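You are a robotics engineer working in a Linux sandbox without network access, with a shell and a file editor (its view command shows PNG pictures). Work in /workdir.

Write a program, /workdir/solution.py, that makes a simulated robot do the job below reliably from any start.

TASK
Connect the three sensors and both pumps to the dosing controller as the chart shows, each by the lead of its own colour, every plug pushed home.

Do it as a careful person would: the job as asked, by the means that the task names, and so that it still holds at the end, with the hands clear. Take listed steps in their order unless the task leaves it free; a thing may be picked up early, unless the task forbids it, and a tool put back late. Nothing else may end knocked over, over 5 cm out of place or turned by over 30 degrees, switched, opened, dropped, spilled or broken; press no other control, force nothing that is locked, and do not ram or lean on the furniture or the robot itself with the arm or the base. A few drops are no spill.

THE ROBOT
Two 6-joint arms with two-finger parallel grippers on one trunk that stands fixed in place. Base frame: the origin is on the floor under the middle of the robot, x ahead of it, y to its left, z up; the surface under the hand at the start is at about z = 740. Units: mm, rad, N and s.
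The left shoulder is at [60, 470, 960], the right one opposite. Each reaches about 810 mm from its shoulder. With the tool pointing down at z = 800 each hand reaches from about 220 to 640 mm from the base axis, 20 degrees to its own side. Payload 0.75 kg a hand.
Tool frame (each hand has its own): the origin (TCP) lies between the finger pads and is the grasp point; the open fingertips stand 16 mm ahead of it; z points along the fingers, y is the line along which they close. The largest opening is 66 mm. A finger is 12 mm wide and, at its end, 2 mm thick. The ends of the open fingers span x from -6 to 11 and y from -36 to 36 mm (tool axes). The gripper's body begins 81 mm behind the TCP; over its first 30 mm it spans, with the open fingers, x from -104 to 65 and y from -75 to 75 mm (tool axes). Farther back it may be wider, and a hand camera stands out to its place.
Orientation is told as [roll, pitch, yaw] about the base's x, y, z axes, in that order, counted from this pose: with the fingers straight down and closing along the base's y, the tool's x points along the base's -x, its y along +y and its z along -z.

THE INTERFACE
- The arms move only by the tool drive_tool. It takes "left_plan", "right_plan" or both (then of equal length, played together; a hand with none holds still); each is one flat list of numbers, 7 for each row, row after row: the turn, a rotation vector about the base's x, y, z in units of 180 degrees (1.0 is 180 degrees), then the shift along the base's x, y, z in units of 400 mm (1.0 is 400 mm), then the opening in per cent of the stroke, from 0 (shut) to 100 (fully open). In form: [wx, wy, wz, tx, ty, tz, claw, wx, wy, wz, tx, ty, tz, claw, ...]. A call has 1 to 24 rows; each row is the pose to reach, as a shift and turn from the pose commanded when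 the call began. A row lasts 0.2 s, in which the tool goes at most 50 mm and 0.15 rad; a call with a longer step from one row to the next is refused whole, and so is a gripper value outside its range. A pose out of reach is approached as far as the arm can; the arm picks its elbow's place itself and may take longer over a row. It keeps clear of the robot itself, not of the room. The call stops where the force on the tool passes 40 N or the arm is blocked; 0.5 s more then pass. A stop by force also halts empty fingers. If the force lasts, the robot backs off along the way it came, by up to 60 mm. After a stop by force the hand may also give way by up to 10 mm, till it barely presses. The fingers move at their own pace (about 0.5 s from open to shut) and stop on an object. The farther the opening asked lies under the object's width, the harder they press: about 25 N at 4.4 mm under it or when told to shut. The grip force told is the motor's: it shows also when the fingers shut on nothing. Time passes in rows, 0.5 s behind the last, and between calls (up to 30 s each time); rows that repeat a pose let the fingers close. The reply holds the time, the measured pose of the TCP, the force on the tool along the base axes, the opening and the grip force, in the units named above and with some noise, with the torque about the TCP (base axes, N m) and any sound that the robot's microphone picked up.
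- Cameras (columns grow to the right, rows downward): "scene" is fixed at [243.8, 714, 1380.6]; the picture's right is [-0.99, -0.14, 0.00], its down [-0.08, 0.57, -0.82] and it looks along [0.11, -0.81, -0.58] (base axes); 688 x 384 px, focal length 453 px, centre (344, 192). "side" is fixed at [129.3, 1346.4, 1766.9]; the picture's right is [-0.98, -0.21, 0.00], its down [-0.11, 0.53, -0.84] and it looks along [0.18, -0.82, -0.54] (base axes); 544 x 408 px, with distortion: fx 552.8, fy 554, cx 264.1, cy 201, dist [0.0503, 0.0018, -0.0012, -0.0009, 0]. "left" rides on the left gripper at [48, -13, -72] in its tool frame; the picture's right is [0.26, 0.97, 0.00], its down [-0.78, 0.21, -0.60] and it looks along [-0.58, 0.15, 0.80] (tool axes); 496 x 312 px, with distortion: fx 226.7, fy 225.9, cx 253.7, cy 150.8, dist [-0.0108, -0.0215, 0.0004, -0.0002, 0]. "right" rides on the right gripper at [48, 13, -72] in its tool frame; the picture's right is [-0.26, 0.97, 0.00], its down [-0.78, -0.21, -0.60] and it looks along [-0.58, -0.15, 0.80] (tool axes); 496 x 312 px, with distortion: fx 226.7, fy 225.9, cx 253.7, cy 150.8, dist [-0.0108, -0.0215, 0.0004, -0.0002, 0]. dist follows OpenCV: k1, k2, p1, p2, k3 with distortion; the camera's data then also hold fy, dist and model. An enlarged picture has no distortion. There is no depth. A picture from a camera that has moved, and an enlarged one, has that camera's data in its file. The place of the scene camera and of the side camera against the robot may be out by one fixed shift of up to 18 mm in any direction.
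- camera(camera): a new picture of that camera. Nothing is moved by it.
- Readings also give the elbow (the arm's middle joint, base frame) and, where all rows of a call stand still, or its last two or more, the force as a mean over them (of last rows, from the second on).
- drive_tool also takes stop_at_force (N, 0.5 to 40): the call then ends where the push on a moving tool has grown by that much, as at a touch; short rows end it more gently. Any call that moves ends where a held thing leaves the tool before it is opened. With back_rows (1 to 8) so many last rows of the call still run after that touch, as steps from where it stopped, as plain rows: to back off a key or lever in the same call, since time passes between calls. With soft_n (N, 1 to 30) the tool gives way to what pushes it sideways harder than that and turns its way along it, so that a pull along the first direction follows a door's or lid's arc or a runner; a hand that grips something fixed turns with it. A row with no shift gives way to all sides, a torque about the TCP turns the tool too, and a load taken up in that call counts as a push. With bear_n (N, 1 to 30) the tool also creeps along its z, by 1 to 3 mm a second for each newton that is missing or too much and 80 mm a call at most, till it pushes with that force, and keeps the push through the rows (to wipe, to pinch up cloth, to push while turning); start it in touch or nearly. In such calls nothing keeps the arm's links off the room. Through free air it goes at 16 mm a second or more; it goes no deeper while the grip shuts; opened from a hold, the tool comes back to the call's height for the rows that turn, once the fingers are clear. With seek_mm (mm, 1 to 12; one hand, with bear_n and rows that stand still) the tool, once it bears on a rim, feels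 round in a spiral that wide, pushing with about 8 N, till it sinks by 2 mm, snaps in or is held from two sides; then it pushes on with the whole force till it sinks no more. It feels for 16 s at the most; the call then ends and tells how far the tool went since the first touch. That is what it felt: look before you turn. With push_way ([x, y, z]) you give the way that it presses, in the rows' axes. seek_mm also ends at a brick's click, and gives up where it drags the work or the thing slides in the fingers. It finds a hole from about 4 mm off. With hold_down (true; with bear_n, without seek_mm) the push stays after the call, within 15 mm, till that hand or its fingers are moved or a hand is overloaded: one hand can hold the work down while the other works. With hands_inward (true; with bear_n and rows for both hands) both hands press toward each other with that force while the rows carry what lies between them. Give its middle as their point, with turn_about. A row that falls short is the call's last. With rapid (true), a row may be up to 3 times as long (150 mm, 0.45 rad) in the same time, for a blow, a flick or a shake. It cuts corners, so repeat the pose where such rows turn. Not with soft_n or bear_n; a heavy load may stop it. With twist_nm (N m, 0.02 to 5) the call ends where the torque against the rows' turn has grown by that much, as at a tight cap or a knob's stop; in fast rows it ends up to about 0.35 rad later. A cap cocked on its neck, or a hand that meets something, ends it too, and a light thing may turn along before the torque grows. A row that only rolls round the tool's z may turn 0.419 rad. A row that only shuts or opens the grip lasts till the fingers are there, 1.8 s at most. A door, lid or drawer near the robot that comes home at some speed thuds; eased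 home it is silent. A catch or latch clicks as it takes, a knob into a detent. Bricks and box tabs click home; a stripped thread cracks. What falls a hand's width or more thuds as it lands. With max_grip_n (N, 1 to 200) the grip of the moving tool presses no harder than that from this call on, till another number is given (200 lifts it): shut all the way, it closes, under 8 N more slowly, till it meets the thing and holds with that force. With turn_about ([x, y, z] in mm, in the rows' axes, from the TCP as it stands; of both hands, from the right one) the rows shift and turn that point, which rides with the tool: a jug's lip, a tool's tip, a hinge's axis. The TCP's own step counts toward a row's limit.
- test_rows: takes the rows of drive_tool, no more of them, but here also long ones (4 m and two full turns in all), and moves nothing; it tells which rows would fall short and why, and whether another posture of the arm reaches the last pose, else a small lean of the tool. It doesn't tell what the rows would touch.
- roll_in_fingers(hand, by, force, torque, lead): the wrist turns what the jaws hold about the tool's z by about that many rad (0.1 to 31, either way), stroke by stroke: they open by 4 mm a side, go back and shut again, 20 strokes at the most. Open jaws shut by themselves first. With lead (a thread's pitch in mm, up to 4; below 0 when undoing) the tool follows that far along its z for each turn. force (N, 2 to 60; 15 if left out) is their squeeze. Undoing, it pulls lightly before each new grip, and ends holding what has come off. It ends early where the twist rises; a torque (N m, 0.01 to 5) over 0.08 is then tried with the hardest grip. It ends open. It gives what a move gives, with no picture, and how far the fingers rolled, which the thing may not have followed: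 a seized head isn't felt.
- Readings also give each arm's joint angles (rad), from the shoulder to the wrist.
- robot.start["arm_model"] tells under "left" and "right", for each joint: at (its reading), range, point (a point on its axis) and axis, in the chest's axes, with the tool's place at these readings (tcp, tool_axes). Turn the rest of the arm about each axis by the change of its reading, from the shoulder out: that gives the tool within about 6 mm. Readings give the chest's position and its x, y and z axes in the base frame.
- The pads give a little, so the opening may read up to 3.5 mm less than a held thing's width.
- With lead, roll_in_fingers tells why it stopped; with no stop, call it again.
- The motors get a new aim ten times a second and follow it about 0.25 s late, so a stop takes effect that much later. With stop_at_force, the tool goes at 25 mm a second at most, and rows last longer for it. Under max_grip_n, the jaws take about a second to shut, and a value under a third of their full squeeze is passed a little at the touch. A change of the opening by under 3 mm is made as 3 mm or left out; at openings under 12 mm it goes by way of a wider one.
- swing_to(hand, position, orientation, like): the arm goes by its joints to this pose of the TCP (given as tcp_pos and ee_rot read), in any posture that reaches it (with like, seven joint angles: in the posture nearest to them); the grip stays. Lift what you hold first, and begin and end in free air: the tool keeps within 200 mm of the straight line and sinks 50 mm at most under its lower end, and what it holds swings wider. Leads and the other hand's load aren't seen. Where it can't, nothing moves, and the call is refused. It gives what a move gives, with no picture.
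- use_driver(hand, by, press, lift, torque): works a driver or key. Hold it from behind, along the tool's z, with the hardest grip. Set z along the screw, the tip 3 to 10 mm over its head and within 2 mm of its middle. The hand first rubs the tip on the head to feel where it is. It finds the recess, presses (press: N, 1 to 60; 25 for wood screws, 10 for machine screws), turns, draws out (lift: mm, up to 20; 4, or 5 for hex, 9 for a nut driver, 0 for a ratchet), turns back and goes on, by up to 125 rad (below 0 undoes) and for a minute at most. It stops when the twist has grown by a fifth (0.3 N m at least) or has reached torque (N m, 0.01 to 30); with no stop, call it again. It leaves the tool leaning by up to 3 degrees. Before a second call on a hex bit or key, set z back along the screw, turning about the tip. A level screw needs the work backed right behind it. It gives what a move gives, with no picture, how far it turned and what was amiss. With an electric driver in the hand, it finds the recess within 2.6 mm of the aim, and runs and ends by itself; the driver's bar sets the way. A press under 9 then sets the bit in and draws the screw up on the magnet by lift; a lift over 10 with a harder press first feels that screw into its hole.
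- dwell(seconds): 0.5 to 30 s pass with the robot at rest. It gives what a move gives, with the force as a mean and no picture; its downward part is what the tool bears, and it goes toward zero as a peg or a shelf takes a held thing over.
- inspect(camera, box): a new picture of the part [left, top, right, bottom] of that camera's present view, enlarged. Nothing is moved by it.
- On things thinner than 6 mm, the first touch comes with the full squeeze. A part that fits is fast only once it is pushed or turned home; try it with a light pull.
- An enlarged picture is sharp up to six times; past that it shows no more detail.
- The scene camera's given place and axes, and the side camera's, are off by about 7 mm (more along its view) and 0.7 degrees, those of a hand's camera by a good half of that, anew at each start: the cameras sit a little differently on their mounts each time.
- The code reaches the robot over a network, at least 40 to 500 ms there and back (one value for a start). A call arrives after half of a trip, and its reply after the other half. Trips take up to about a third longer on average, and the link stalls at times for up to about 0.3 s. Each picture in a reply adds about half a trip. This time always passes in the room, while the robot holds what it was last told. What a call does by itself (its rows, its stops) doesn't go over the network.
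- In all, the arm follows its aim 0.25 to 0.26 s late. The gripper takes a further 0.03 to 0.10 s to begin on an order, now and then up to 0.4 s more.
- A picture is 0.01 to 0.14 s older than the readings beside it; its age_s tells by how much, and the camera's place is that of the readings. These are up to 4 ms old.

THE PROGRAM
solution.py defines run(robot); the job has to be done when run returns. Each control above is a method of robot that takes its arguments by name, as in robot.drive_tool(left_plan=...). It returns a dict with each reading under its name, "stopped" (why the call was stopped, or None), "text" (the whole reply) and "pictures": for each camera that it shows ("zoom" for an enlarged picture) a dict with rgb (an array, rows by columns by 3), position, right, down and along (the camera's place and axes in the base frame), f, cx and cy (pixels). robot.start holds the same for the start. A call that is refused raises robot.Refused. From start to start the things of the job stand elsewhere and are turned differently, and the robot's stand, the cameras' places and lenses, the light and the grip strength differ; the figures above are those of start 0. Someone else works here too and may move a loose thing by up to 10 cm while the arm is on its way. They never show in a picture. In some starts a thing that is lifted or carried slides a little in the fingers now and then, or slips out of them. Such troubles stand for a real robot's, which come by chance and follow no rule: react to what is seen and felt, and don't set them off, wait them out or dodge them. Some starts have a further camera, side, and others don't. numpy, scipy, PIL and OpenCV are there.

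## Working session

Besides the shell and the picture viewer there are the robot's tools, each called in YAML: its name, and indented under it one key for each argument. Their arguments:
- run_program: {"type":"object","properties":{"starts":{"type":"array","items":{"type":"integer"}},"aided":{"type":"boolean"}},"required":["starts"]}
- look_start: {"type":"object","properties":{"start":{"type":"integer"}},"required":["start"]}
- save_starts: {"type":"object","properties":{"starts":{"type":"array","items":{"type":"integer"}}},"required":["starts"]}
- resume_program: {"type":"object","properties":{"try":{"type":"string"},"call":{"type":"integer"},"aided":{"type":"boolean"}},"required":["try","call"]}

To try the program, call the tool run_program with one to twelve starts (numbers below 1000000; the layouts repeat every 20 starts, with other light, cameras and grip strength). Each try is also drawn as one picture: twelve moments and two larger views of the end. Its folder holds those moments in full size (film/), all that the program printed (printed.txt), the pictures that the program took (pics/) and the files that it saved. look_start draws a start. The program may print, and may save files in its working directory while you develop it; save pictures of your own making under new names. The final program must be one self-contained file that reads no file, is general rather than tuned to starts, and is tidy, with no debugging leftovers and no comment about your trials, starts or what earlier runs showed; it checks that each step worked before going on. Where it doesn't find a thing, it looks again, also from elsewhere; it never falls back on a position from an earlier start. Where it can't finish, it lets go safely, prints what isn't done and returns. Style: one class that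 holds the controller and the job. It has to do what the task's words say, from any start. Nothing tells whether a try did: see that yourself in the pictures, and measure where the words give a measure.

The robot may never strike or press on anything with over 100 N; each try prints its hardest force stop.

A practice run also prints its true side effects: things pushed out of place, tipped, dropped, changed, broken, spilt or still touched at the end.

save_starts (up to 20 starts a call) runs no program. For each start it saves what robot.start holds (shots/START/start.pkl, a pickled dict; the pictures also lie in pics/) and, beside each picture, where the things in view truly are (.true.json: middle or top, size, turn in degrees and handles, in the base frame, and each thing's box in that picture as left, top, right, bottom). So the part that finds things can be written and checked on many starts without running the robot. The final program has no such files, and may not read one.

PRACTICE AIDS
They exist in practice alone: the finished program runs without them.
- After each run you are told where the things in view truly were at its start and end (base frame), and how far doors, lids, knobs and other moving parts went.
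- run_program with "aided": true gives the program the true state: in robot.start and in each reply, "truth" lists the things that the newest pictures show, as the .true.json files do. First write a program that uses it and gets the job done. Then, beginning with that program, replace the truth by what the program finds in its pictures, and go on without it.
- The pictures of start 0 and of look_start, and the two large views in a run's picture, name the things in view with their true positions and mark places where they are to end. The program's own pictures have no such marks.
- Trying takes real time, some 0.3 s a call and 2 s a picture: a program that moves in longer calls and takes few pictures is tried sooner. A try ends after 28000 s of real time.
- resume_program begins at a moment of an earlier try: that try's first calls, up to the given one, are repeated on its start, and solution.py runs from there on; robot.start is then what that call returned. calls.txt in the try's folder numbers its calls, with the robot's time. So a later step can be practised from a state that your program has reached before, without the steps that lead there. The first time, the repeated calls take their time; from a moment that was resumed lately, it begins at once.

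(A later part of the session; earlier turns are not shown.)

run_program:
  starts: [8037,8057,8077,8059,8079,8099,8035,8033,8026,8028,8038,8027]

```text
start 8037: the program ran to its end; ended at 713 s after 422 calls; force stops 0; side effects: none; picture: runs/063_start8037/film.png
truly, at the start (base frame, mm): blue lead middle [236.0, 158.0, 743.0]; blue plug middle [204.0, 23.0, 747.0], turned -122.0 degrees; blue plug middle [244.0, 19.0, 747.0], turned -93.0 degrees; yellow lead middle [401.0, 144.0, 744.0]; yellow plug middle [295.0, 49.0, 747.0], turned 99.0 degrees; yellow plug middle [329.0, 29.0, 747.0], turned -166.0 degrees; green lead middle [423.0, 183.0, 744.0]; green plug middle [400.0, 44.0, 747.0], turned -87.0 degrees; green plug middle [442.0, 45.0, 747.0], turned 123.0 degrees; purple lead middle [359.0, -301.0, 743.0]; purple plug middle [296.0, -179.0, 747.0], turned -14.0 degrees; purple plug middle [334.0, -166.0, 747.0], turned -5.0 degrees; red lead middle [460.0, -173.0, 780.0]; red plug middle [393.0, -74.0, 747.0], turned 17.0 degrees; red plug middle [426.0, -52.0, 747.0], turned 63.0 degrees
truly, at the end (base frame, mm): blue lead middle [344.0, 213.0, 762.0]; blue plug middle [468.0, 100.0, 785.0], turned 26.0 degrees; blue plug middle [468.0, 325.0, 785.0], turned -89.0 degrees; yellow lead middle [393.0, 181.0, 767.0]; yellow plug middle [468.0, 55.0, 785.0], turned -79.0 degrees; yellow plug middle [468.0, 262.0, 785.0], turned 88.0 degrees; green lead middle [403.0, 142.0, 767.0]; green plug middle [468.0, 10.0, 785.0], turned 90.0 degrees; green plug middle [468.0, 199.0, 785.0], turned -90.0 degrees; purple lead middle [337.0, -133.0, 762.0]; purple plug middle [466.0, -50.0, 785.0], turned -174.0 degrees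; purple plug middle [466.0, -210.0, 785.0], turned -170.0 degrees; red lead middle [389.0, -232.0, 764.0]; red plug middle [466.0, -101.0, 785.0], turned -178.0 degrees; red plug middle [466.0, -305.0, 785.0], turned 142.0 degrees
all ten plugs are home

start 8057: the program ran to its end; ended at 685 s after 459 calls; force stops 0; side effects: none; picture: runs/063_start8057/film.png
truly, at the start (base frame, mm): blue lead middle [236.0, 158.0, 743.0]; blue plug middle [204.0, 23.0, 747.0], turned -122.0 degrees; blue plug middle [244.0, 19.0, 747.0], turned -92.0 degrees; yellow lead middle [401.0, 144.0, 744.0]; yellow plug middle [295.0, 50.0, 747.0], turned 99.0 degrees; yellow plug middle [329.0, 29.0, 747.0], turned -166.0 degrees; green lead middle [423.0, 183.0, 744.0]; green plug middle [400.0, 44.0, 747.0], turned -87.0 degrees; green plug middle [442.0, 45.0, 747.0], turned 123.0 degrees; purple lead middle [359.0, -301.0, 743.0]; purple plug middle [296.0, -179.0, 747.0], turned -13.0 degrees; purple plug middle [334.0, -166.0, 747.0], turned -5.0 degrees; red lead middle [460.0, -173.0, 780.0]; red plug middle [393.0, -74.0, 747.0], turned 17.0 degrees; red plug middle [426.0, -52.0, 747.0], turned 63.0 degrees
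truly, at the end (base frame, mm): blue lead middle [344.0, 214.0, 762.0]; blue plug middle [468.0, 100.0, 785.0], turned 94.0 degrees; blue plug middle [468.0, 325.0, 785.0], turned -88.0 degrees; yellow lead middle [386.0, 179.0, 769.0]; yellow plug middle [468.0, 55.0, 785.0], turned 90.0 degrees; yellow plug middle [468.0, 262.0, 785.0], turned 59.0 degrees; green lead middle [399.0, 144.0, 765.0]; green plug middle [468.0, 10.0, 785.0], turned 90.0 degrees; green plug middle [468.0, 199.0, 785.0], turned 50.0 degrees; purple lead middle [337.0, -133.0, 761.0]; purple plug middle [466.0, -50.0, 785.0], turned -145.0 degrees; purple plug middle [466.0, -210.0, 785.0], turned -138.0 degrees; red lead middle [393.0, -239.0, 764.0]; red plug middle [466.0, -100.0, 785.0], turned -102.0 degrees; red plug middle [466.0, -305.0, 785.0], turned 63.0 degrees
all ten plugs are home

start 8077: the program ran to its end; ended at 635 s after 435 calls; force stops 0; side effects: none; picture: runs/063_start8077/film.png
truly, at the start (base frame, mm): blue lead middle [236.0, 158.0, 743.0]; blue plug middle [204.0, 23.0, 747.0], turned -122.0 degrees; blue plug middle [244.0, 19.0, 747.0], turned -92.0 degrees; yellow lead middle [401.0, 144.0, 744.0]; yellow plug middle [295.0, 50.0, 747.0], turned 99.0 degrees; yellow plug middle [329.0, 29.0, 747.0], turned -166.0 degrees; green lead middle [423.0, 183.0, 744.0]; green plug middle [400.0, 44.0, 747.0], turned -87.0 degrees; green plug middle [442.0, 45.0, 747.0], turned 123.0 degrees; purple lead middle [359.0, -301.0, 743.0]; purple plug middle [296.0, -179.0, 747.0], turned -13.0 degrees; purple plug middle [334.0, -166.0, 747.0], turned -5.0 degrees; red lead middle [460.0, -173.0, 780.0]; red plug middle [393.0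, -74.0, 747.0], turned 17.0 degrees; red plug middle [426.0, -52.0, 747.0], turned 63.0 degrees
truly, at the end (base frame, mm): blue lead middle [343.0, 213.0, 762.0]; blue plug middle [468.0, 100.0, 785.0], turned -84.0 degrees; blue plug middle [468.0, 325.0, 785.0], turned -89.0 degrees; yellow lead middle [373.0, 173.0, 768.0]; yellow plug middle [468.0, 55.0, 785.0], turned -90.0 degrees; yellow plug middle [468.0, 262.0, 785.0], turned 84.0 degrees; green lead middle [391.0, 144.0, 770.0]; green plug middle [468.0, 10.0, 785.0], turned 92.0 degrees; green plug middle [468.0, 199.0, 785.0], turned -74.0 degrees; purple lead middle [337.0, -134.0, 762.0]; purple plug middle [466.0, -50.0, 785.0], turned -103.0 degrees; purple plug middle [466.0, -210.0, 786.0], turned -159.0 degrees; red lead middle [394.0, -240.0, 765.0]; red plug middle [466.0, -100.0, 785.0], turned -143.0 degrees; red plug middle [466.0, -305.0, 785.0], turned 119.0 degrees
all ten plugs are home

start 8059: the program ran to its end; ended at 753 s after 476 calls; force stops 0; side effects: none; picture: runs/063_start8059/film.png
truly, at the start (base frame, mm): blue lead middle [303.0, 308.0, 743.0]; blue plug middle [282.0, 170.0, 747.0], turned -117.0 degrees; blue plug middle [322.0, 170.0, 747.0], turned -88.0 degrees; yellow lead middle [405.0, 217.0, 743.0]; yellow plug middle [355.0, 96.0, 747.0], turned -82.0 degrees; yellow plug middle [389.0, 76.0, 747.0], turned 74.0 degrees; green lead middle [458.0, 312.0, 743.0]; green plug middle [438.0, 174.0, 747.0], turned -102.0 degrees; green plug middle [478.0, 174.0, 747.0], turned -83.0 degrees; purple lead middle [416.0, -8.0, 743.0]; purple plug middle [459.0, 96.0, 747.0], turned 25.0 degrees; purple plug middle [499.0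, 98.0, 747.0], turned 17.0 degrees; red lead middle [497.0, -107.0, 743.0]; red plug middle [460.0, 25.0, 747.0], turned 168.0 degrees; red plug middle [500.0, 31.0, 747.0], turned -134.0 degrees
truly, at the end (base frame, mm): blue lead middle [393.0, 263.0, 762.0]; blue plug middle [518.0, 150.0, 785.0], turned 21.0 degrees; blue plug middle [518.0, 375.0, 785.0], turned -88.0 degrees; yellow lead middle [400.0, 205.0, 765.0]; yellow plug middle [518.0, 105.0, 785.0], turned -66.0 degrees; yellow plug middle [518.0, 312.0, 785.0], turned 95.0 degrees; green lead middle [390.0, 158.0, 760.0]; green plug middle [518.0, 60.0, 785.0], turned 89.0 degrees; green plug middle [518.0, 249.0, 785.0], turned -147.0 degrees; purple lead middle [413.0, -67.0, 762.0]; purple plug middle [516.0, -160.0, 785.0], turned -24.0 degrees; purple plug middle [516.0, 0.0, 785.0], turned 90.0 degrees; red lead middle [452.0, -174.0, 763.0]; red plug middle [516.0, -50.0, 785.0], turned 90.0 degrees; red plug middle [516.0, -255.0, 785.0], turned -112.0 degrees
all ten plugs are home

start 8079: the program ran to its end; ended at 704 s after 448 calls; force stops 1, the hardest at 40 N; side effects: none; picture: runs/063_start8079/film.png
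truly, at the start (base frame, mm): blue lead middle [304.0, 308.0, 743.0]; blue plug middle [282.0, 170.0, 747.0], turned -117.0 degrees; blue plug middle [322.0, 169.0, 747.0], turned -88.0 degrees; yellow lead middle [405.0, 217.0, 743.0]; yellow plug middle [355.0, 96.0, 747.0], turned -82.0 degrees; yellow plug middle [389.0, 76.0, 747.0], turned 74.0 degrees; green lead middle [458.0, 312.0, 743.0]; green plug middle [438.0, 173.0, 747.0], turned -102.0 degrees; green plug middle [478.0, 174.0, 747.0], turned -83.0 degrees; purple lead middle [416.0, -8.0, 743.0]; purple plug middle [459.0, 96.0, 747.0], turned 25.0 degrees; purple plug middle [499.0, 98.0, 747.0], turned 17.0 degrees; red lead middle [497.0, -107.0, 743.0]; red plug middle [460.0, 25.0, 747.0], turned 168.0 degrees; red plug middle [500.0, 30.0, 747.0], turned -134.0 degrees
truly, at the end (base frame, mm): blue lead middle [394.0, 264.0, 762.0]; blue plug middle [518.0, 150.0, 785.0], turned 85.0 degrees; blue plug middle [518.0, 375.0, 785.0], turned -90.0 degrees; yellow lead middle [400.0, 207.0, 765.0]; yellow plug middle [518.0, 105.0, 785.0], turned 67.0 degrees; yellow plug middle [518.0, 312.0, 785.0], turned 106.0 degrees; green lead middle [390.0, 158.0, 760.0]; green plug middle [518.0, 60.0, 785.0], turned 89.0 degrees; green plug middle [518.0, 249.0, 785.0], turned 119.0 degrees; purple lead middle [412.0, -67.0, 766.0]; purple plug middle [516.0, -160.0, 785.0], turned -85.0 degrees; purple plug middle [516.0, 0.0, 785.0], turned 92.0 degrees; red lead middle [469.0, -173.0, 765.0]; red plug middle [516.0, -50.0, 785.0], turned 94.0 degrees; red plug middle [515.0, -255.0, 786.0], turned -123.0 degrees
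all ten plugs are home

start 8099: the program ran to its end; ended at 613 s after 458 calls; force stops 1, the hardest at 40 N; side effects: none; picture: runs/063_start8099/film.png
truly, at the start (base frame, mm): blue lead middle [303.0, 308.0, 743.0]; blue plug middle [282.0, 170.0, 747.0], turned -117.0 degrees; blue plug middle [322.0, 170.0, 747.0], turned -88.0 degrees; yellow lead middle [405.0, 217.0, 743.0]; yellow plug middle [355.0, 96.0, 747.0], turned -82.0 degrees; yellow plug middle [389.0, 76.0, 747.0], turned 74.0 degrees; green lead middle [458.0, 312.0, 743.0]; green plug middle [438.0, 174.0, 747.0], turned -102.0 degrees; green plug middle [478.0, 174.0, 747.0], turned -83.0 degrees; purple lead middle [416.0, -8.0, 743.0]; purple plug middle [459.0, 96.0, 747.0], turned 25.0 degrees; purple plug middle [499.0, 98.0, 747.0], turned 17.0 degrees; red lead middle [497.0, -107.0, 743.0]; red plug middle [460.0, 25.0, 747.0], turned 168.0 degrees; red plug middle [500.0, 31.0, 747.0], turned -134.0 degrees
truly, at the end (base frame, mm): blue lead middle [393.0, 263.0, 762.0]; blue plug middle [518.0, 150.0, 785.0], turned 38.0 degrees; blue plug middle [518.0, 375.0, 785.0], turned -90.0 degrees; yellow lead middle [400.0, 199.0, 763.0]; yellow plug middle [518.0, 105.0, 785.0], turned 137.0 degrees; yellow plug middle [518.0, 312.0, 785.0], turned 93.0 degrees; green lead middle [390.0, 156.0, 761.0]; green plug middle [518.0, 60.0, 785.0], turned 90.0 degrees; green plug middle [518.0, 249.0, 785.0], turned -92.0 degrees; purple lead middle [411.0, -67.0, 773.0]; purple plug middle [516.0, 0.0, 785.0], turned -88.0 degrees; purple plug middle [516.0, -160.0, 785.0], turned -140.0 degrees; red lead middle [470.0, -171.0, 766.0]; red plug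 middle [516.0, -50.0, 785.0], turned 98.0 degrees; red plug middle [516.0, -255.0, 786.0], turned -104.0 degrees
all ten plugs are home

start 8035: the program ran to its end; ended at 572 s after 382 calls; force stops 1, the hardest at 40 N; side effects: none; picture: runs/063_start8035/film.png
truly, at the start (base frame, mm): blue lead middle [342.0, 59.0, 746.0]; blue plug middle [252.0, -43.0, 747.0], turned -131.0 degrees; blue plug middle [284.0, -66.0, 747.0], turned 62.0 degrees; yellow lead middle [298.0, 180.0, 743.0]; yellow plug middle [301.0, 41.0, 747.0], turned -166.0 degrees; yellow plug middle [341.0, 48.0, 747.0], turned -51.0 degrees; green lead middle [498.0, 176.0, 743.0]; green plug middle [447.0, 57.0, 747.0], turned -108.0 degrees; green plug middle [480.0, 35.0, 747.0], turned 88.0 degrees; purple lead middle [354.0, -258.0, 743.0]; purple plug middle [330.0, -123.0, 747.0], turned -31.0 degrees; purple plug middle [370.0, -122.0, 747.0], turned -22.0 degrees; red lead middle [415.0, -168.0, 743.0]; red plug middle [384.0, -32.0, 747.0], turned 94.0 degrees; red plug middle [424.0, -35.0, 747.0], turned 71.0 degrees
truly, at the end (base frame, mm): blue lead middle [419.0, 198.0, 781.0]; blue plug middle [518.0, 100.0, 785.0], turned -62.0 degrees; blue plug middle [518.0, 325.0, 785.0], turned -89.0 degrees; yellow lead middle [393.0, 157.0, 761.0]; yellow plug middle [518.0, 55.0, 785.0], turned 90.0 degrees; yellow plug middle [518.0, 262.0, 785.0], turned -101.0 degrees; green lead middle [435.0, 158.0, 778.0]; green plug middle [518.0, 11.0, 785.0], turned 90.0 degrees; green plug middle [518.0, 199.0, 785.0], turned 109.0 degrees; purple lead middle [387.0, -131.0, 762.0]; purple plug middle [516.0, -50.0, 785.0], turned 91.0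 degrees; purple plug middle [516.0, -210.0, 785.0], turned -113.0 degrees; red lead middle [451.0, -230.0, 766.0]; red plug middle [516.0, -100.0, 785.0], turned -148.0 degrees; red plug middle [516.0, -305.0, 785.0], turned -100.0 degrees
all ten plugs are home

start 8033: the program ran to its end; ended at 805 s after 461 calls; force stops 0; side effects: none; picture: runs/063_start8033/film.png
truly, at the start (base frame, mm): blue lead middle [217.0, 21.0, 744.0]; blue plug middle [185.0, -118.0, 747.0], turned 48.0 degrees; blue plug middle [225.0, -114.0, 747.0], turned -49.0 degrees; yellow lead middle [249.0, 47.0, 743.0]; yellow plug middle [302.0, -79.0, 747.0], turned -56.0 degrees; yellow plug middle [338.0, -63.0, 747.0], turned 90.0 degrees; green lead middle [442.0, 146.0, 743.0]; green plug middle [390.0, 23.0, 747.0], turned -128.0 degrees; green plug middle [426.0, 5.0, 747.0], turned 83.0 degrees; purple lead middle [355.0, -374.0, 744.0]; purple plug middle [292.0, -253.0, 747.0], turned -69.0 degrees; purple plug middle [328.0, -238.0, 747.0], turned 154.0 degrees; red lead middle [363.0, -259.0, 744.0]; red plug middle [398.0, -125.0, 747.0], turned -4.0 degrees; red plug middle [435.0, -142.0, 747.0], turned -108.0 degrees
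truly, at the end (base frame, mm): blue lead middle [354.0, 103.0, 782.0]; blue plug middle [468.0, 0.0, 785.0], turned 90.0 degrees; blue plug middle [468.0, 225.0, 785.0], turned 80.0 degrees; yellow lead middle [366.0, 80.0, 777.0]; yellow plug middle [468.0, -45.0, 785.0], turned -90.0 degrees; yellow plug middle [468.0, 162.0, 785.0], turned 136.0 degrees; green lead middle [382.0, 48.0, 785.0]; green plug middle [468.0, -90.0, 785.0], turned 90.0 degrees; green plug middle [468.0, 99.0, 785.0], turned 113.0 degrees; purple lead middle [338.0, -236.0, 760.0]; purple plug middle [466.0, -150.0, 785.0], turned -104.0 degrees; purple plug middle [466.0, -310.0, 785.0], turned -92.0 degrees; red lead middle [343.0, -311.0, 759.0]; red plug middle [466.0, -200.0, 785.0], turned -86.0 degrees; red plug middle [466.0, -405.0, 785.0], turned -89.0 degrees
connect: the plug has turned too far in the fingers
all ten plugs are home

start 8026: the program ran to its end; ended at 557 s after 418 calls; force stops 0; side effects: none; picture: runs/063_start8026/film.png
truly, at the start (base frame, mm): blue lead middle [441.0, 344.0, 743.0]; blue plug middle [412.0, 207.0, 747.0], turned -120.0 degrees; blue plug middle [452.0, 205.0, 747.0], turned -82.0 degrees; yellow lead middle [289.0, 237.0, 743.0]; yellow plug middle [318.0, 101.0, 747.0], turned -55.0 degrees; yellow plug middle [356.0, 115.0, 747.0], turned -41.0 degrees; green lead middle [469.0, 187.0, 743.0]; green plug middle [450.0, 56.0, 747.0], turned -117.0 degrees; green plug middle [489.0, 46.0, 747.0], turned 23.0 degrees; purple lead middle [268.0, -187.0, 743.0]; purple plug middle [335.0, -69.0, 747.0], turned -123.0 degrees; purple plug middle [367.0, -91.0, 747.0], turned 52.0 degrees; red lead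 middle [313.0, -100.0, 744.0]; red plug middle [362.0, 25.0, 747.0], turned -86.0 degrees; red plug middle [401.0, 10.0, 747.0], turned 61.0 degrees
truly, at the end (base frame, mm): blue lead middle [396.0, 264.0, 757.0]; blue plug middle [518.0, 150.0, 785.0], turned -170.0 degrees; blue plug middle [518.0, 375.0, 785.0], turned -91.0 degrees; yellow lead middle [407.0, 212.0, 766.0]; yellow plug middle [518.0, 105.0, 785.0], turned -96.0 degrees; yellow plug middle [518.0, 312.0, 785.0], turned 118.0 degrees; green lead middle [436.0, 184.0, 767.0]; green plug middle [518.0, 60.0, 785.0], turned 92.0 degrees; green plug middle [518.0, 249.0, 785.0], turned 90.0 degrees; purple lead middle [387.0, -84.0, 761.0]; purple plug middle [516.0, 0.0, 785.0], turned 92.0 degrees; purple plug middle [516.0, -160.0, 785.0], turned -42.0 degrees; red lead middle [391.0, -152.0, 762.0]; red plug middle [516.0, -50.0, 785.0], turned 90.0 degrees; red plug middle [516.0, -255.0, 785.0], turned 75.0 degrees
all ten plugs are home

start 8028: the program ran to its end; ended at 606 s after 396 calls; force stops 0; side effects: none; picture: runs/063_start8028/film.png
truly, at the start (base frame, mm): blue lead middle [308.0, 136.0, 743.0]; blue plug middle [300.0, 0.0, 747.0], turned 151.0 degrees; blue plug middle [340.0, -2.0, 747.0], turned 141.0 degrees; yellow lead middle [452.0, 219.0, 745.0]; yellow plug middle [346.0, 131.0, 747.0], turned -108.0 degrees; yellow plug middle [377.0, 99.0, 747.0], turned -123.0 degrees; green lead middle [468.0, 186.0, 743.0]; green plug middle [435.0, 46.0, 747.0], turned 13.0 degrees; green plug middle [473.0, 52.0, 747.0], turned -18.0 degrees; purple lead middle [279.0, -216.0, 743.0]; purple plug middle [319.0, -85.0, 747.0], turned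 -58.0 degrees; purple plug middle [355.0, -102.0, 747.0], turned -49.0 degrees; red lead middle [484.0, -205.0, 743.0]; red plug middle [445.0, -78.0, 747.0], turned 119.0 degrees; red plug middle [483.0, -65.0, 747.0], turned 96.0 degrees
truly, at the end (base frame, mm): blue lead middle [398.0, 210.0, 758.0]; blue plug middle [518.0, 100.0, 785.0], turned 91.0 degrees; blue plug middle [518.0, 325.0, 785.0], turned -90.0 degrees; yellow lead middle [461.0, 195.0, 763.0]; yellow plug middle [518.0, 55.0, 785.0], turned 91.0 degrees; yellow plug middle [518.0, 262.0, 785.0], turned -88.0 degrees; green lead middle [457.0, 160.0, 760.0]; green plug middle [518.0, 10.0, 785.0], turned 91.0 degrees; green plug middle [518.0, 199.0, 785.0], turned -93.0 degrees; purple lead middle [387.0, -131.0, 762.0]; purple plug middle [516.0, -50.0, 785.0], turned 91.0 degrees; purple plug middle [516.0, -210.0, 785.0], turned -160.0 degrees; red lead middle [429.0, -222.0, 770.0]; red plug middle [516.0, -100.0, 785.0], turned -147.0 degrees; red plug middle [516.0, -305.0, 785.0], turned -1.0 degrees
all ten plugs are home

start 8038: the program ran to its end; ended at 689 s after 388 calls; force stops 1, the hardest at 40 N; side effects: none; picture: runs/063_start8038/film.png
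truly, at the start (base frame, mm): blue lead middle [372.0, 263.0, 744.0]; blue plug middle [294.0, 147.0, 747.0], turned -151.0 degrees; blue plug middle [330.0, 130.0, 747.0], turned -112.0 degrees; yellow lead middle [312.0, 146.0, 745.0]; yellow plug middle [303.0, 7.0, 747.0], turned 103.0 degrees; yellow plug middle [343.0, 12.0, 747.0], turned 86.0 degrees; green lead middle [407.0, 140.0, 743.0]; green plug middle [413.0, 0.0, 747.0], turned -5.0 degrees; green plug middle [452.0, 9.0, 747.0], turned -91.0 degrees; purple lead middle [279.0, -309.0, 743.0]; purple plug middle [317.0, -177.0, 747.0], turned -57.0 degrees; purple plug middle [353.0, -194.0, 747.0], turned -48.0 degrees; red lead middle [508.0, -331.0, 743.0]; red plug middle [467.0, -212.0, 747.0], turned 160.0 degrees; red plug middle [502.0, -191.0, 747.0], turned 97.0 degrees
truly, at the end (base frame, mm): blue lead middle [402.0, 160.0, 765.0]; blue plug middle [518.0, 50.0, 785.0], turned 91.0 degrees; blue plug middle [518.0, 275.0, 785.0], turned -42.0 degrees; yellow lead middle [391.0, 110.0, 763.0]; yellow plug middle [518.0, 6.0, 785.0], turned 90.0 degrees; yellow plug middle [518.0, 212.0, 785.0], turned -153.0 degrees; green lead middle [395.0, 59.0, 763.0]; green plug middle [518.0, -40.0, 785.0], turned 90.0 degrees; green plug middle [518.0, 149.0, 785.0], turned -103.0 degrees; purple lead middle [387.0, -188.0, 761.0]; purple plug middle [516.0, -100.0, 785.0], turned 90.0 degrees; purple plug middle [516.0, -260.0, 785.0], turned -174.0 degrees; red lead middle [394.0, -236.0, 763.0]; red plug middle [516.0, -150.0, 785.0], turned 43.0 degrees; red plug middle [516.0, -355.0, 785.0], turned 87.0 degrees
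all ten plugs are home

start 8027: the program ran to its end; ended at 555 s after 411 calls; force stops 1, the hardest at 40 N; side effects: none; picture: runs/063_start8027/film.png
truly, at the start (base frame, mm): blue lead middle [292.0, 282.0, 743.0]; blue plug middle [254.0, 148.0, 747.0], turned -172.0 degrees; blue plug middle [294.0, 142.0, 747.0], turned 95.0 degrees; yellow lead middle [285.0, 147.0, 747.0]; yellow plug middle [292.0, 9.0, 747.0], turned 123.0 degrees; yellow plug middle [331.0, 17.0, 747.0], turned 96.0 degrees; green lead middle [418.0, 181.0, 743.0]; green plug middle [416.0, 41.0, 747.0], turned -95.0 degrees; green plug middle [456.0, 46.0, 747.0], turned -76.0 degrees; purple lead middle [274.0, -261.0, 743.0]; purple plug middle [316.0, -130.0, 747.0], turned -58.0 degrees; purple plug middle [352.0, -148.0, 747.0], turned -50.0 degrees; red lead middle [367.0, -245.0, 743.0]; red plug middle [420.0, -118.0, 747.0], turned -124.0 degrees; red plug middle [455.0, -139.0, 747.0], turned -131.0 degrees
truly, at the end (base frame, mm): blue lead middle [396.0, 218.0, 763.0]; blue plug middle [518.0, 100.0, 785.0], turned 89.0 degrees; blue plug middle [518.0, 325.0, 785.0], turned -21.0 degrees; yellow lead middle [390.0, 159.0, 764.0]; yellow plug middle [518.0, 55.0, 785.0], turned 91.0 degrees; yellow plug middle [518.0, 262.0, 785.0], turned -114.0 degrees; green lead middle [390.0, 105.0, 761.0]; green plug middle [518.0, 10.0, 785.0], turned 89.0 degrees; green plug middle [518.0, 199.0, 785.0], turned 52.0 degrees; purple lead middle [388.0, -129.0, 763.0]; purple plug middle [516.0, -50.0, 785.0], turned 97.0 degrees; purple plug middle [516.0, -210.0, 785.0], turned -169.0 degrees; red lead middle [391.0, -204.0, 761.0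]; red plug middle [516.0, -100.0, 785.0], turned -44.0 degrees; red plug middle [516.0, -305.0, 785.0], turned -84.0 degrees
all ten plugs are home
```

```bash
cd /workdir && cat dev/build.sh && dev/build.sh final && cp solution.py dev/final_v10.py && wc -l solution.py && grep -n "open(\|pickle\|dbg\|imwrite\|truth" solution.py; awk 'length>112' solution.py; python3 -c "import ast;ast.parse(open('solution.py').read())"; md5sum solution.py
```

```text
#!/bin/bash
cd /workdir; cat src/a_head.py > solution.py; printf '\n\n' >> solution.py; cat src/b_core.py src/c_job.py >> solution.py
if [ "$1" != final ]; then cat dev/debug.py >> solution.py; fi
if [ -n "$2" ]; then echo "RESUME = ('$1', $2)" >> solution.py; fi
python3 -m py_compile solution.py
1778 solution.py
8e183930e5b2ddc9b59ca67435f73a00  solution.py
```

run_program:
  starts: [9000,9001,9002,9003,9004,9005,9006,9007,9008,9009]

```text
start 9000: the program ran to its end; ended at 545 s after 395 calls; force stops 2, the hardest at 40 N; side effects: none; picture: runs/064_start9000/film.png
truly, at the start (base frame, mm): blue lead middle [322.0, 122.0, 744.0]; blue plug middle [255.0, -3.0, 747.0], turned 136.0 degrees; blue plug middle [294.0, -11.0, 747.0], turned -164.0 degrees; yellow lead middle [344.0, 140.0, 745.0]; yellow plug middle [347.0, 0.0, 747.0], turned -61.0 degrees; yellow plug middle [385.0, 8.0, 747.0], turned -67.0 degrees; green lead middle [400.0, 179.0, 745.0]; green plug middle [438.0, 44.0, 747.0], turned 14.0 degrees; green plug middle [477.0, 61.0, 747.0], turned 26.0 degrees; purple lead middle [377.0, -227.0, 743.0]; purple plug middle [314.0, -103.0, 747.0], turned 117.0 degrees; purple plug middle [353.0, -94.0, 747.0], turned -50.0 degrees; red lead middle [438.0, -288.0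, 744.0]; red plug middle [439.0, -151.0, 747.0], turned -129.0 degrees; red plug middle [478.0, -156.0, 747.0], turned 177.0 degrees
truly, at the end (base frame, mm): blue lead middle [424.0, 189.0, 780.0]; blue plug middle [518.0, 100.0, 785.0], turned -56.0 degrees; blue plug middle [518.0, 325.0, 785.0], turned 90.0 degrees; yellow lead middle [423.0, 173.0, 778.0]; yellow plug middle [518.0, 55.0, 785.0], turned 90.0 degrees; yellow plug middle [518.0, 262.0, 785.0], turned -105.0 degrees; green lead middle [418.0, 151.0, 765.0]; green plug middle [518.0, 10.0, 785.0], turned 90.0 degrees; green plug middle [518.0, 199.0, 785.0], turned -104.0 degrees; purple lead middle [387.0, -131.0, 762.0]; purple plug middle [516.0, -50.0, 785.0], turned 96.0 degrees; purple plug middle [516.0, -210.0, 785.0], turned 159.0 degrees; red lead middle [394.0, -207.0, 761.0]; red plug middle [516.0, -100.0, 785.0], turned 176.0 degrees; red plug middle [516.0, -305.0, 785.0], turned 130.0 degrees
all ten plugs are home

start 9001: the program ran to its end; ended at 766 s after 458 calls; force stops 3, the hardest at 40 N; side effects: none; picture: runs/064_start9001/film.png
truly, at the start (base frame, mm): blue lead middle [354.0, 343.0, 743.0]; blue plug middle [305.0, 212.0, 747.0], turned -129.0 degrees; blue plug middle [344.0, 204.0, 747.0], turned -100.0 degrees; yellow lead middle [459.0, 349.0, 743.0]; yellow plug middle [392.0, 227.0, 747.0], turned -96.0 degrees; yellow plug middle [429.0, 213.0, 747.0], turned -82.0 degrees; green lead middle [561.0, 267.0, 779.0]; green plug middle [499.0, 163.0, 747.0], turned 172.0 degrees; green plug middle [532.0, 140.0, 747.0], turned 122.0 degrees; purple lead middle [350.0, -136.0, 744.0]; purple plug middle [368.0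, -1.0, 747.0], turned 17.0 degrees; purple plug middle [407.0, -10.0, 747.0], turned -120.0 degrees; red lead middle [396.0, -31.0, 743.0]; red plug middle [420.0, 105.0, 747.0], turned 69.0 degrees; red plug middle [457.0, 90.0, 747.0], turned -105.0 degrees
truly, at the end (base frame, mm): blue lead middle [519.0, 343.0, 778.0]; blue plug middle [568.0, 200.0, 785.0], turned 68.0 degrees; blue plug middle [568.0, 425.0, 785.0], turned 107.0 degrees; yellow lead middle [446.0, 283.0, 759.0]; yellow plug middle [568.0, 155.0, 785.0], turned -101.0 degrees; yellow plug middle [568.0, 362.0, 785.0], turned -116.0 degrees; green lead middle [466.0, 256.0, 763.0]; green plug middle [568.0, 110.0, 785.0], turned 90.0 degrees; green plug middle [568.0, 299.0, 785.0], turned 108.0 degrees; purple lead middle [439.0, -47.0, 762.0]; purple plug middle [565.0, 51.0, 785.0], turned -92.0 degrees; purple plug middle [566.0, -110.0, 785.0], turned 89.0 degrees; red lead middle [474.0, -107.0, 765.0]; red plug middle [565.0, 0.0, 784.0], turned -80.0 degrees; red plug middle [566.0, -205.0, 785.0], turned 167.0 degrees
all ten plugs are home

start 9002: the program ran to its end; ended at 520 s after 382 calls; force stops 1, the hardest at 40 N; side effects: none; picture: runs/064_start9002/film.png
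truly, at the start (base frame, mm): blue lead middle [314.0, 190.0, 743.0]; blue plug middle [257.0, 62.0, 747.0], turned -131.0 degrees; blue plug middle [296.0, 52.0, 747.0], turned 142.0 degrees; yellow lead middle [397.0, 246.0, 743.0]; yellow plug middle [357.0, 115.0, 747.0], turned -92.0 degrees; yellow plug middle [393.0, 104.0, 747.0], turned 88.0 degrees; green lead middle [434.0, 147.0, 743.0]; green plug middle [420.0, 6.0, 747.0], turned -141.0 degrees; green plug middle [459.0, 16.0, 747.0], turned -115.0 degrees; purple lead middle [391.0, -184.0, 743.0]; purple plug middle [302.0, -81.0, 747.0], turned 0.0 degrees; purple plug middle [335.0, -59.0, 747.0], turned 9.0 degrees; red lead middle [506.0, -173.0, 780.0]; red plug middle [444.0, -68.0, 747.0], turned 20.0 degrees; red plug middle [481.0, -51.0, 747.0], turned 23.0 degrees
truly, at the end (base frame, mm): blue lead middle [400.0, 214.0, 758.0]; blue plug middle [518.0, 100.0, 785.0], turned -4.0 degrees; blue plug middle [518.0, 325.0, 785.0], turned -71.0 degrees; yellow lead middle [395.0, 168.0, 758.0]; yellow plug middle [518.0, 55.0, 785.0], turned 92.0 degrees; yellow plug middle [518.0, 262.0, 785.0], turned -93.0 degrees; green lead middle [416.0, 149.0, 762.0]; green plug middle [518.0, 10.0, 785.0], turned 90.0 degrees; green plug middle [518.0, 199.0, 785.0], turned -95.0 degrees; purple lead middle [390.0, -129.0, 764.0]; purple plug middle [516.0, -50.0, 785.0], turned 97.0 degrees; purple plug middle [516.0, -210.0, 785.0], turned -105.0 degrees; red lead middle [447.0, -242.0, 767.0]; red plug middle [516.0, -100.0, 785.0], turned -91.0 degrees; red plug middle [515.0, -305.0, 786.0], turned -177.0 degrees
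all ten plugs are home

start 9003: the program ran to its end; ended at 603 s after 425 calls; force stops 4, the hardest at 40 N; side effects: none; picture: runs/064_start9003/film.png
truly, at the start (base frame, mm): blue lead middle [390.0, 69.0, 748.0]; blue plug middle [295.0, -31.0, 747.0], turned 53.0 degrees; blue plug middle [328.0, -54.0, 747.0], turned 42.0 degrees; yellow lead middle [306.0, 219.0, 743.0]; yellow plug middle [335.0, 83.0, 747.0], turned -52.0 degrees; yellow plug middle [372.0, 96.0, 747.0], turned -163.0 degrees; green lead middle [453.0, 158.0, 743.0]; green plug middle [452.0, 19.0, 747.0], turned 104.0 degrees; green plug middle [492.0, 24.0, 747.0], turned -78.0 degrees; purple lead middle [321.0, -290.0, 743.0]; purple plug middle [294.0, -155.0, 747.0], turned -29.0 degrees; purple plug middle [334.0, -153.0, 747.0], turned -21.0 degrees; red lead middle [390.0, -191.0, 743.0]; red plug middle [426.0, -56.0, 747.0], turned 67.0 degrees; red plug middle [458.0, -80.0, 747.0], turned 24.0 degrees
truly, at the end (base frame, mm): blue lead middle [463.0, 181.0, 769.0]; blue plug middle [518.0, 50.0, 785.0], turned 87.0 degrees; blue plug middle [518.0, 275.0, 785.0], turned 75.0 degrees; yellow lead middle [396.0, 105.0, 761.0]; yellow plug middle [518.0, 6.0, 785.0], turned 90.0 degrees; yellow plug middle [518.0, 212.0, 785.0], turned 84.0 degrees; green lead middle [400.0, 84.0, 760.0]; green plug middle [518.0, -40.0, 785.0], turned 90.0 degrees; green plug middle [518.0, 149.0, 785.0], turned -101.0 degrees; purple lead middle [387.0, -181.0, 762.0]; purple plug middle [516.0, -100.0, 785.0], turned -85.0 degrees; purple plug middle [515.0, -260.0, 786.0], turned 159.0 degrees; red lead middle [395.0, -271.0, 760.0]; red plug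 middle [516.0, -150.0, 785.0], turned -50.0 degrees; red plug middle [516.0, -355.0, 785.0], turned -90.0 degrees
all ten plugs are home

start 9004: the program ran to its end; ended at 679 s after 517 calls; force stops 0; side effects: none; picture: runs/064_start9004/film.png
truly, at the start (base frame, mm): blue lead middle [313.0, 72.0, 745.0]; blue plug middle [207.0, -18.0, 747.0], turned 52.0 degrees; blue plug middle [239.0, -42.0, 747.0], turned 40.0 degrees; yellow lead middle [255.0, 273.0, 743.0]; yellow plug middle [304.0, 142.0, 747.0], turned -63.0 degrees; yellow plug middle [339.0, 162.0, 747.0], turned -64.0 degrees; green lead middle [440.0, 132.0, 743.0]; green plug middle [380.0, 17.0, 747.0], turned -113.0 degrees; green plug middle [411.0, -7.0, 747.0], turned 83.0 degrees; purple lead middle [389.0, -283.0, 743.0]; purple plug middle [381.0, -145.0, 747.0], turned -16.0 degrees; purple plug middle [421.0, -149.0, 747.0], turned 23.0 degrees; red lead middle [379.0, -216.0, 743.0]; red plug middle [355.0, -83.0, 747.0], turned -175.0 degrees; red plug middle [394.0, -79.0, 747.0], turned 178.0 degrees
truly, at the end (base frame, mm): blue lead middle [400.0, 201.0, 769.0]; blue plug middle [468.0, 100.0, 785.0], turned 90.0 degrees; blue plug middle [468.0, 325.0, 785.0], turned -89.0 degrees; yellow lead middle [343.0, 158.0, 759.0]; yellow plug middle [468.0, 55.0, 785.0], turned -113.0 degrees; yellow plug middle [468.0, 262.0, 785.0], turned -98.0 degrees; green lead middle [417.0, 132.0, 762.0]; green plug middle [468.0, 10.0, 785.0], turned 90.0 degrees; green plug middle [468.0, 199.0, 785.0], turned 92.0 degrees; purple lead middle [341.0, -155.0, 763.0]; purple plug middle [466.0, -50.0, 785.0], turned 91.0 degrees; purple plug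 middle [466.0, -210.0, 785.0], turned -146.0 degrees; red lead middle [352.0, -203.0, 775.0]; red plug middle [466.0, -100.0, 785.0], turned -131.0 degrees; red plug middle [466.0, -305.0, 785.0], turned -90.0 degrees
connect: the fingers hold 0.0 mm, not a plug
all ten plugs are home

start 9005: the program ran to its end; ended at 482 s after 374 calls; force stops 0; side effects: none; picture: runs/064_start9005/film.png
truly, at the start (base frame, mm): blue lead middle [298.0, 221.0, 743.0]; blue plug middle [276.0, 85.0, 747.0], turned -170.0 degrees; blue plug middle [316.0, 81.0, 747.0], turned 101.0 degrees; yellow lead middle [380.0, 314.0, 743.0]; yellow plug middle [332.0, 183.0, 747.0], turned -88.0 degrees; yellow plug middle [371.0, 175.0, 747.0], turned -73.0 degrees; green lead middle [460.0, 185.0, 743.0]; green plug middle [419.0, 56.0, 747.0], turned -134.0 degrees; green plug middle [457.0, 43.0, 747.0], turned 87.0 degrees; purple lead middle [385.0, -249.0, 743.0]; purple plug middle [339.0, -120.0, 747.0], turned -21.0 degrees; purple plug middle [379.0, -112.0, 747.0], turned 5.0 degrees; red lead middle [406.0, -141.0, 743.0]; red plug middle [367.0, -9.0, 747.0], turned 120.0 degrees; red plug middle [405.0, -21.0, 747.0], turned 20.0 degrees
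truly, at the end (base frame, mm): blue lead middle [393.0, 259.0, 763.0]; blue plug middle [518.0, 150.0, 785.0], turned -162.0 degrees; blue plug middle [518.0, 375.0, 785.0], turned -128.0 degrees; yellow lead middle [392.0, 209.0, 763.0]; yellow plug middle [518.0, 105.0, 785.0], turned -49.0 degrees; yellow plug middle [518.0, 312.0, 785.0], turned 96.0 degrees; green lead middle [447.0, 212.0, 772.0]; green plug middle [518.0, 60.0, 785.0], turned 90.0 degrees; green plug middle [518.0, 249.0, 785.0], turned 99.0 degrees; purple lead middle [387.0, -82.0, 762.0]; purple plug middle [516.0, 0.0, 785.0], turned 90.0 degrees; purple plug middle [516.0, -160.0, 785.0], turned 167.0 degrees; red lead middle [473.0, -193.0, 763.0]; red plug middle [516.0, -50.0, 786.0], turned 99.0 degrees; red plug middle [516.0, -255.0, 785.0], turned -134.0 degrees
all ten plugs are home

start 9006: the program ran to its end; ended at 681 s after 443 calls; force stops 0; side effects: none; picture: runs/064_start9006/film.png
truly, at the start (base frame, mm): blue lead middle [441.0, 344.0, 743.0]; blue plug middle [412.0, 207.0, 747.0], turned -120.0 degrees; blue plug middle [452.0, 205.0, 747.0], turned -82.0 degrees; yellow lead middle [289.0, 237.0, 743.0]; yellow plug middle [318.0, 101.0, 747.0], turned -55.0 degrees; yellow plug middle [356.0, 115.0, 747.0], turned -41.0 degrees; green lead middle [469.0, 187.0, 743.0]; green plug middle [450.0, 56.0, 747.0], turned -117.0 degrees; green plug middle [489.0, 46.0, 747.0], turned 23.0 degrees; purple lead middle [268.0, -187.0, 743.0]; purple plug middle [335.0, -69.0, 747.0], turned -123.0 degrees; purple plug middle [367.0, -91.0, 747.0], turned 52.0 degrees; red lead middle [313.0, -100.0, 744.0]; red plug middle [362.0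, 25.0, 747.0], turned -86.0 degrees; red plug middle [401.0, 10.0, 747.0], turned 61.0 degrees
truly, at the end (base frame, mm): blue lead middle [405.0, 261.0, 762.0]; blue plug middle [518.0, 150.0, 785.0], turned 28.0 degrees; blue plug middle [518.0, 375.0, 785.0], turned -89.0 degrees; yellow lead middle [391.0, 209.0, 762.0]; yellow plug middle [518.0, 105.0, 785.0], turned -162.0 degrees; yellow plug middle [518.0, 312.0, 785.0], turned 49.0 degrees; green lead middle [409.0, 202.0, 763.0]; green plug middle [518.0, 60.0, 785.0], turned 92.0 degrees; green plug middle [518.0, 249.0, 785.0], turned 94.0 degrees; purple lead middle [388.0, -77.0, 761.0]; purple plug middle [516.0, 0.0, 785.0], turned 90.0 degrees; purple plug middle [516.0, -160.0, 785.0], turned -149.0 degrees; red lead middle [391.0, -156.0, 762.0]; red plug middle [516.0, -50.0, 785.0], turned 92.0 degrees; red plug middle [516.0, -255.0, 785.0], turned -14.0 degrees
all ten plugs are home

start 9007: the program ran to its end; ended at 503 s after 400 calls; force stops 0; side effects: none; picture: runs/064_start9007/film.png
truly, at the start (base frame, mm): blue lead middle [292.0, 282.0, 743.0]; blue plug middle [254.0, 148.0, 747.0], turned -172.0 degrees; blue plug middle [294.0, 142.0, 747.0], turned 95.0 degrees; yellow lead middle [285.0, 147.0, 747.0]; yellow plug middle [292.0, 9.0, 747.0], turned 123.0 degrees; yellow plug middle [331.0, 17.0, 747.0], turned 96.0 degrees; green lead middle [418.0, 181.0, 743.0]; green plug middle [416.0, 41.0, 747.0], turned -95.0 degrees; green plug middle [456.0, 46.0, 747.0], turned -76.0 degrees; purple lead middle [274.0, -261.0, 743.0]; purple plug middle [316.0, -130.0, 747.0], turned -58.0 degrees; purple plug middle [352.0, -148.0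, 747.0], turned -50.0 degrees; red lead middle [367.0, -245.0, 743.0]; red plug middle [420.0, -118.0, 747.0], turned -124.0 degrees; red plug middle [455.0, -139.0, 747.0], turned -131.0 degrees
truly, at the end (base frame, mm): blue lead middle [408.0, 212.0, 765.0]; blue plug middle [518.0, 325.0, 785.0], turned 95.0 degrees; blue plug middle [518.0, 100.0, 785.0], turned 90.0 degrees; yellow lead middle [391.0, 161.0, 763.0]; yellow plug middle [518.0, 55.0, 785.0], turned 90.0 degrees; yellow plug middle [518.0, 262.0, 785.0], turned 70.0 degrees; green lead middle [390.0, 106.0, 761.0]; green plug middle [518.0, 10.0, 785.0], turned 90.0 degrees; green plug middle [518.0, 199.0, 785.0], turned 74.0 degrees; purple lead middle [388.0, -129.0, 763.0]; purple plug middle [516.0, -50.0, 785.0], turned 96.0 degrees; purple plug middle [516.0, -210.0, 786.0], turned 179.0 degrees; red lead middle [391.0, -203.0, 762.0]; red plug middle [516.0, -100.0, 785.0], turned -89.0 degrees; red plug middle [515.0, -305.0, 785.0], turned -148.0 degrees
all ten plugs are home

start 9008: the program ran to its end; ended at 663 s after 387 calls; force stops 0; side effects: none; picture: runs/064_start9008/film.png
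truly, at the start (base frame, mm): blue lead middle [308.0, 136.0, 743.0]; blue plug middle [300.0, 0.0, 747.0], turned 151.0 degrees; blue plug middle [340.0, -2.0, 747.0], turned 141.0 degrees; yellow lead middle [452.0, 219.0, 745.0]; yellow plug middle [346.0, 131.0, 747.0], turned -108.0 degrees; yellow plug middle [377.0, 99.0, 747.0], turned -123.0 degrees; green lead middle [469.0, 186.0, 743.0]; green plug middle [435.0, 46.0, 747.0], turned 13.0 degrees; green plug middle [473.0, 51.0, 747.0], turned -18.0 degrees; purple lead middle [279.0, -216.0, 743.0]; purple plug middle [319.0, -85.0, 747.0], turned -58.0 degrees; purple plug middle [355.0, -102.0, 747.0], turned -49.0 degrees; red lead middle [484.0, -205.0, 743.0]; red plug middle [445.0, -79.0, 747.0], turned 119.0 degrees; red plug middle [483.0, -66.0, 747.0], turned 96.0 degrees
truly, at the end (base frame, mm): blue lead middle [398.0, 209.0, 757.0]; blue plug middle [518.0, 100.0, 785.0], turned 86.0 degrees; blue plug middle [518.0, 325.0, 785.0], turned -100.0 degrees; yellow lead middle [459.0, 193.0, 766.0]; yellow plug middle [517.0, 55.0, 785.0], turned 85.0 degrees; yellow plug middle [518.0, 262.0, 785.0], turned 39.0 degrees; green lead middle [446.0, 159.0, 760.0]; green plug middle [518.0, 10.0, 785.0], turned 89.0 degrees; green plug middle [518.0, 199.0, 785.0], turned 3.0 degrees; purple lead middle [387.0, -131.0, 761.0]; purple plug middle [516.0, -50.0, 785.0], turned 90.0 degrees; purple plug middle [516.0, -210.0, 785.0], turned -4.0 degrees; red lead middle [461.0, -225.0, 764.0]; red plug middle [516.0, -100.0, 785.0], turned 91.0 degrees; red plug middle [516.0, -305.0, 785.0], turned -89.0 degrees
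all ten plugs are home

start 9009: the program ran to its end; ended at 529 s after 395 calls; force stops 0; side effects: none; picture: runs/064_start9009/film.png
truly, at the start (base frame, mm): blue lead middle [338.0, 195.0, 747.0]; blue plug middle [254.0, 85.0, 747.0], turned 55.0 degrees; blue plug middle [289.0, 66.0, 747.0], turned -107.0 degrees; yellow lead middle [323.0, 278.0, 743.0]; yellow plug middle [346.0, 141.0, 747.0], turned -167.0 degrees; yellow plug middle [383.0, 152.0, 747.0], turned -49.0 degrees; green lead middle [387.0, 148.0, 743.0]; green plug middle [434.0, 15.0, 747.0], turned -161.0 degrees; green plug middle [468.0, 36.0, 747.0], turned -122.0 degrees; purple lead middle [278.0, -158.0, 743.0]; purple plug middle [325.0, -29.0, 747.0], turned -60.0 degrees; purple plug middle [360.0, -48.0, 747.0], turned -52.0 degrees; red lead middle [403.0, -252.0, 743.0]; red plug middle [446.0, -122.0, 747.0], turned -120.0 degrees; red plug middle [482.0, -140.0, 747.0], turned -127.0 degrees
truly, at the end (base frame, mm): blue lead middle [403.0, 230.0, 775.0]; blue plug middle [518.0, 100.0, 785.0], turned 90.0 degrees; blue plug middle [518.0, 325.0, 785.0], turned -65.0 degrees; yellow lead middle [393.0, 157.0, 759.0]; yellow plug middle [518.0, 55.0, 785.0], turned 90.0 degrees; yellow plug middle [518.0, 262.0, 785.0], turned -158.0 degrees; green lead middle [398.0, 131.0, 759.0]; green plug middle [518.0, 10.0, 785.0], turned 90.0 degrees; green plug middle [518.0, 199.0, 785.0], turned -82.0 degrees; purple lead middle [387.0, -131.0, 762.0]; purple plug middle [516.0, -50.0, 785.0], turned 91.0 degrees; purple plug middle [516.0, -210.0, 785.0], turned -86.0 degrees; red lead middle [391.0, -204.0, 762.0]; red plug middle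 [516.0, -100.0, 785.0], turned -156.0 degrees; red plug middle [515.0, -305.0, 786.0], turned 158.0 degrees
all ten plugs are home
```

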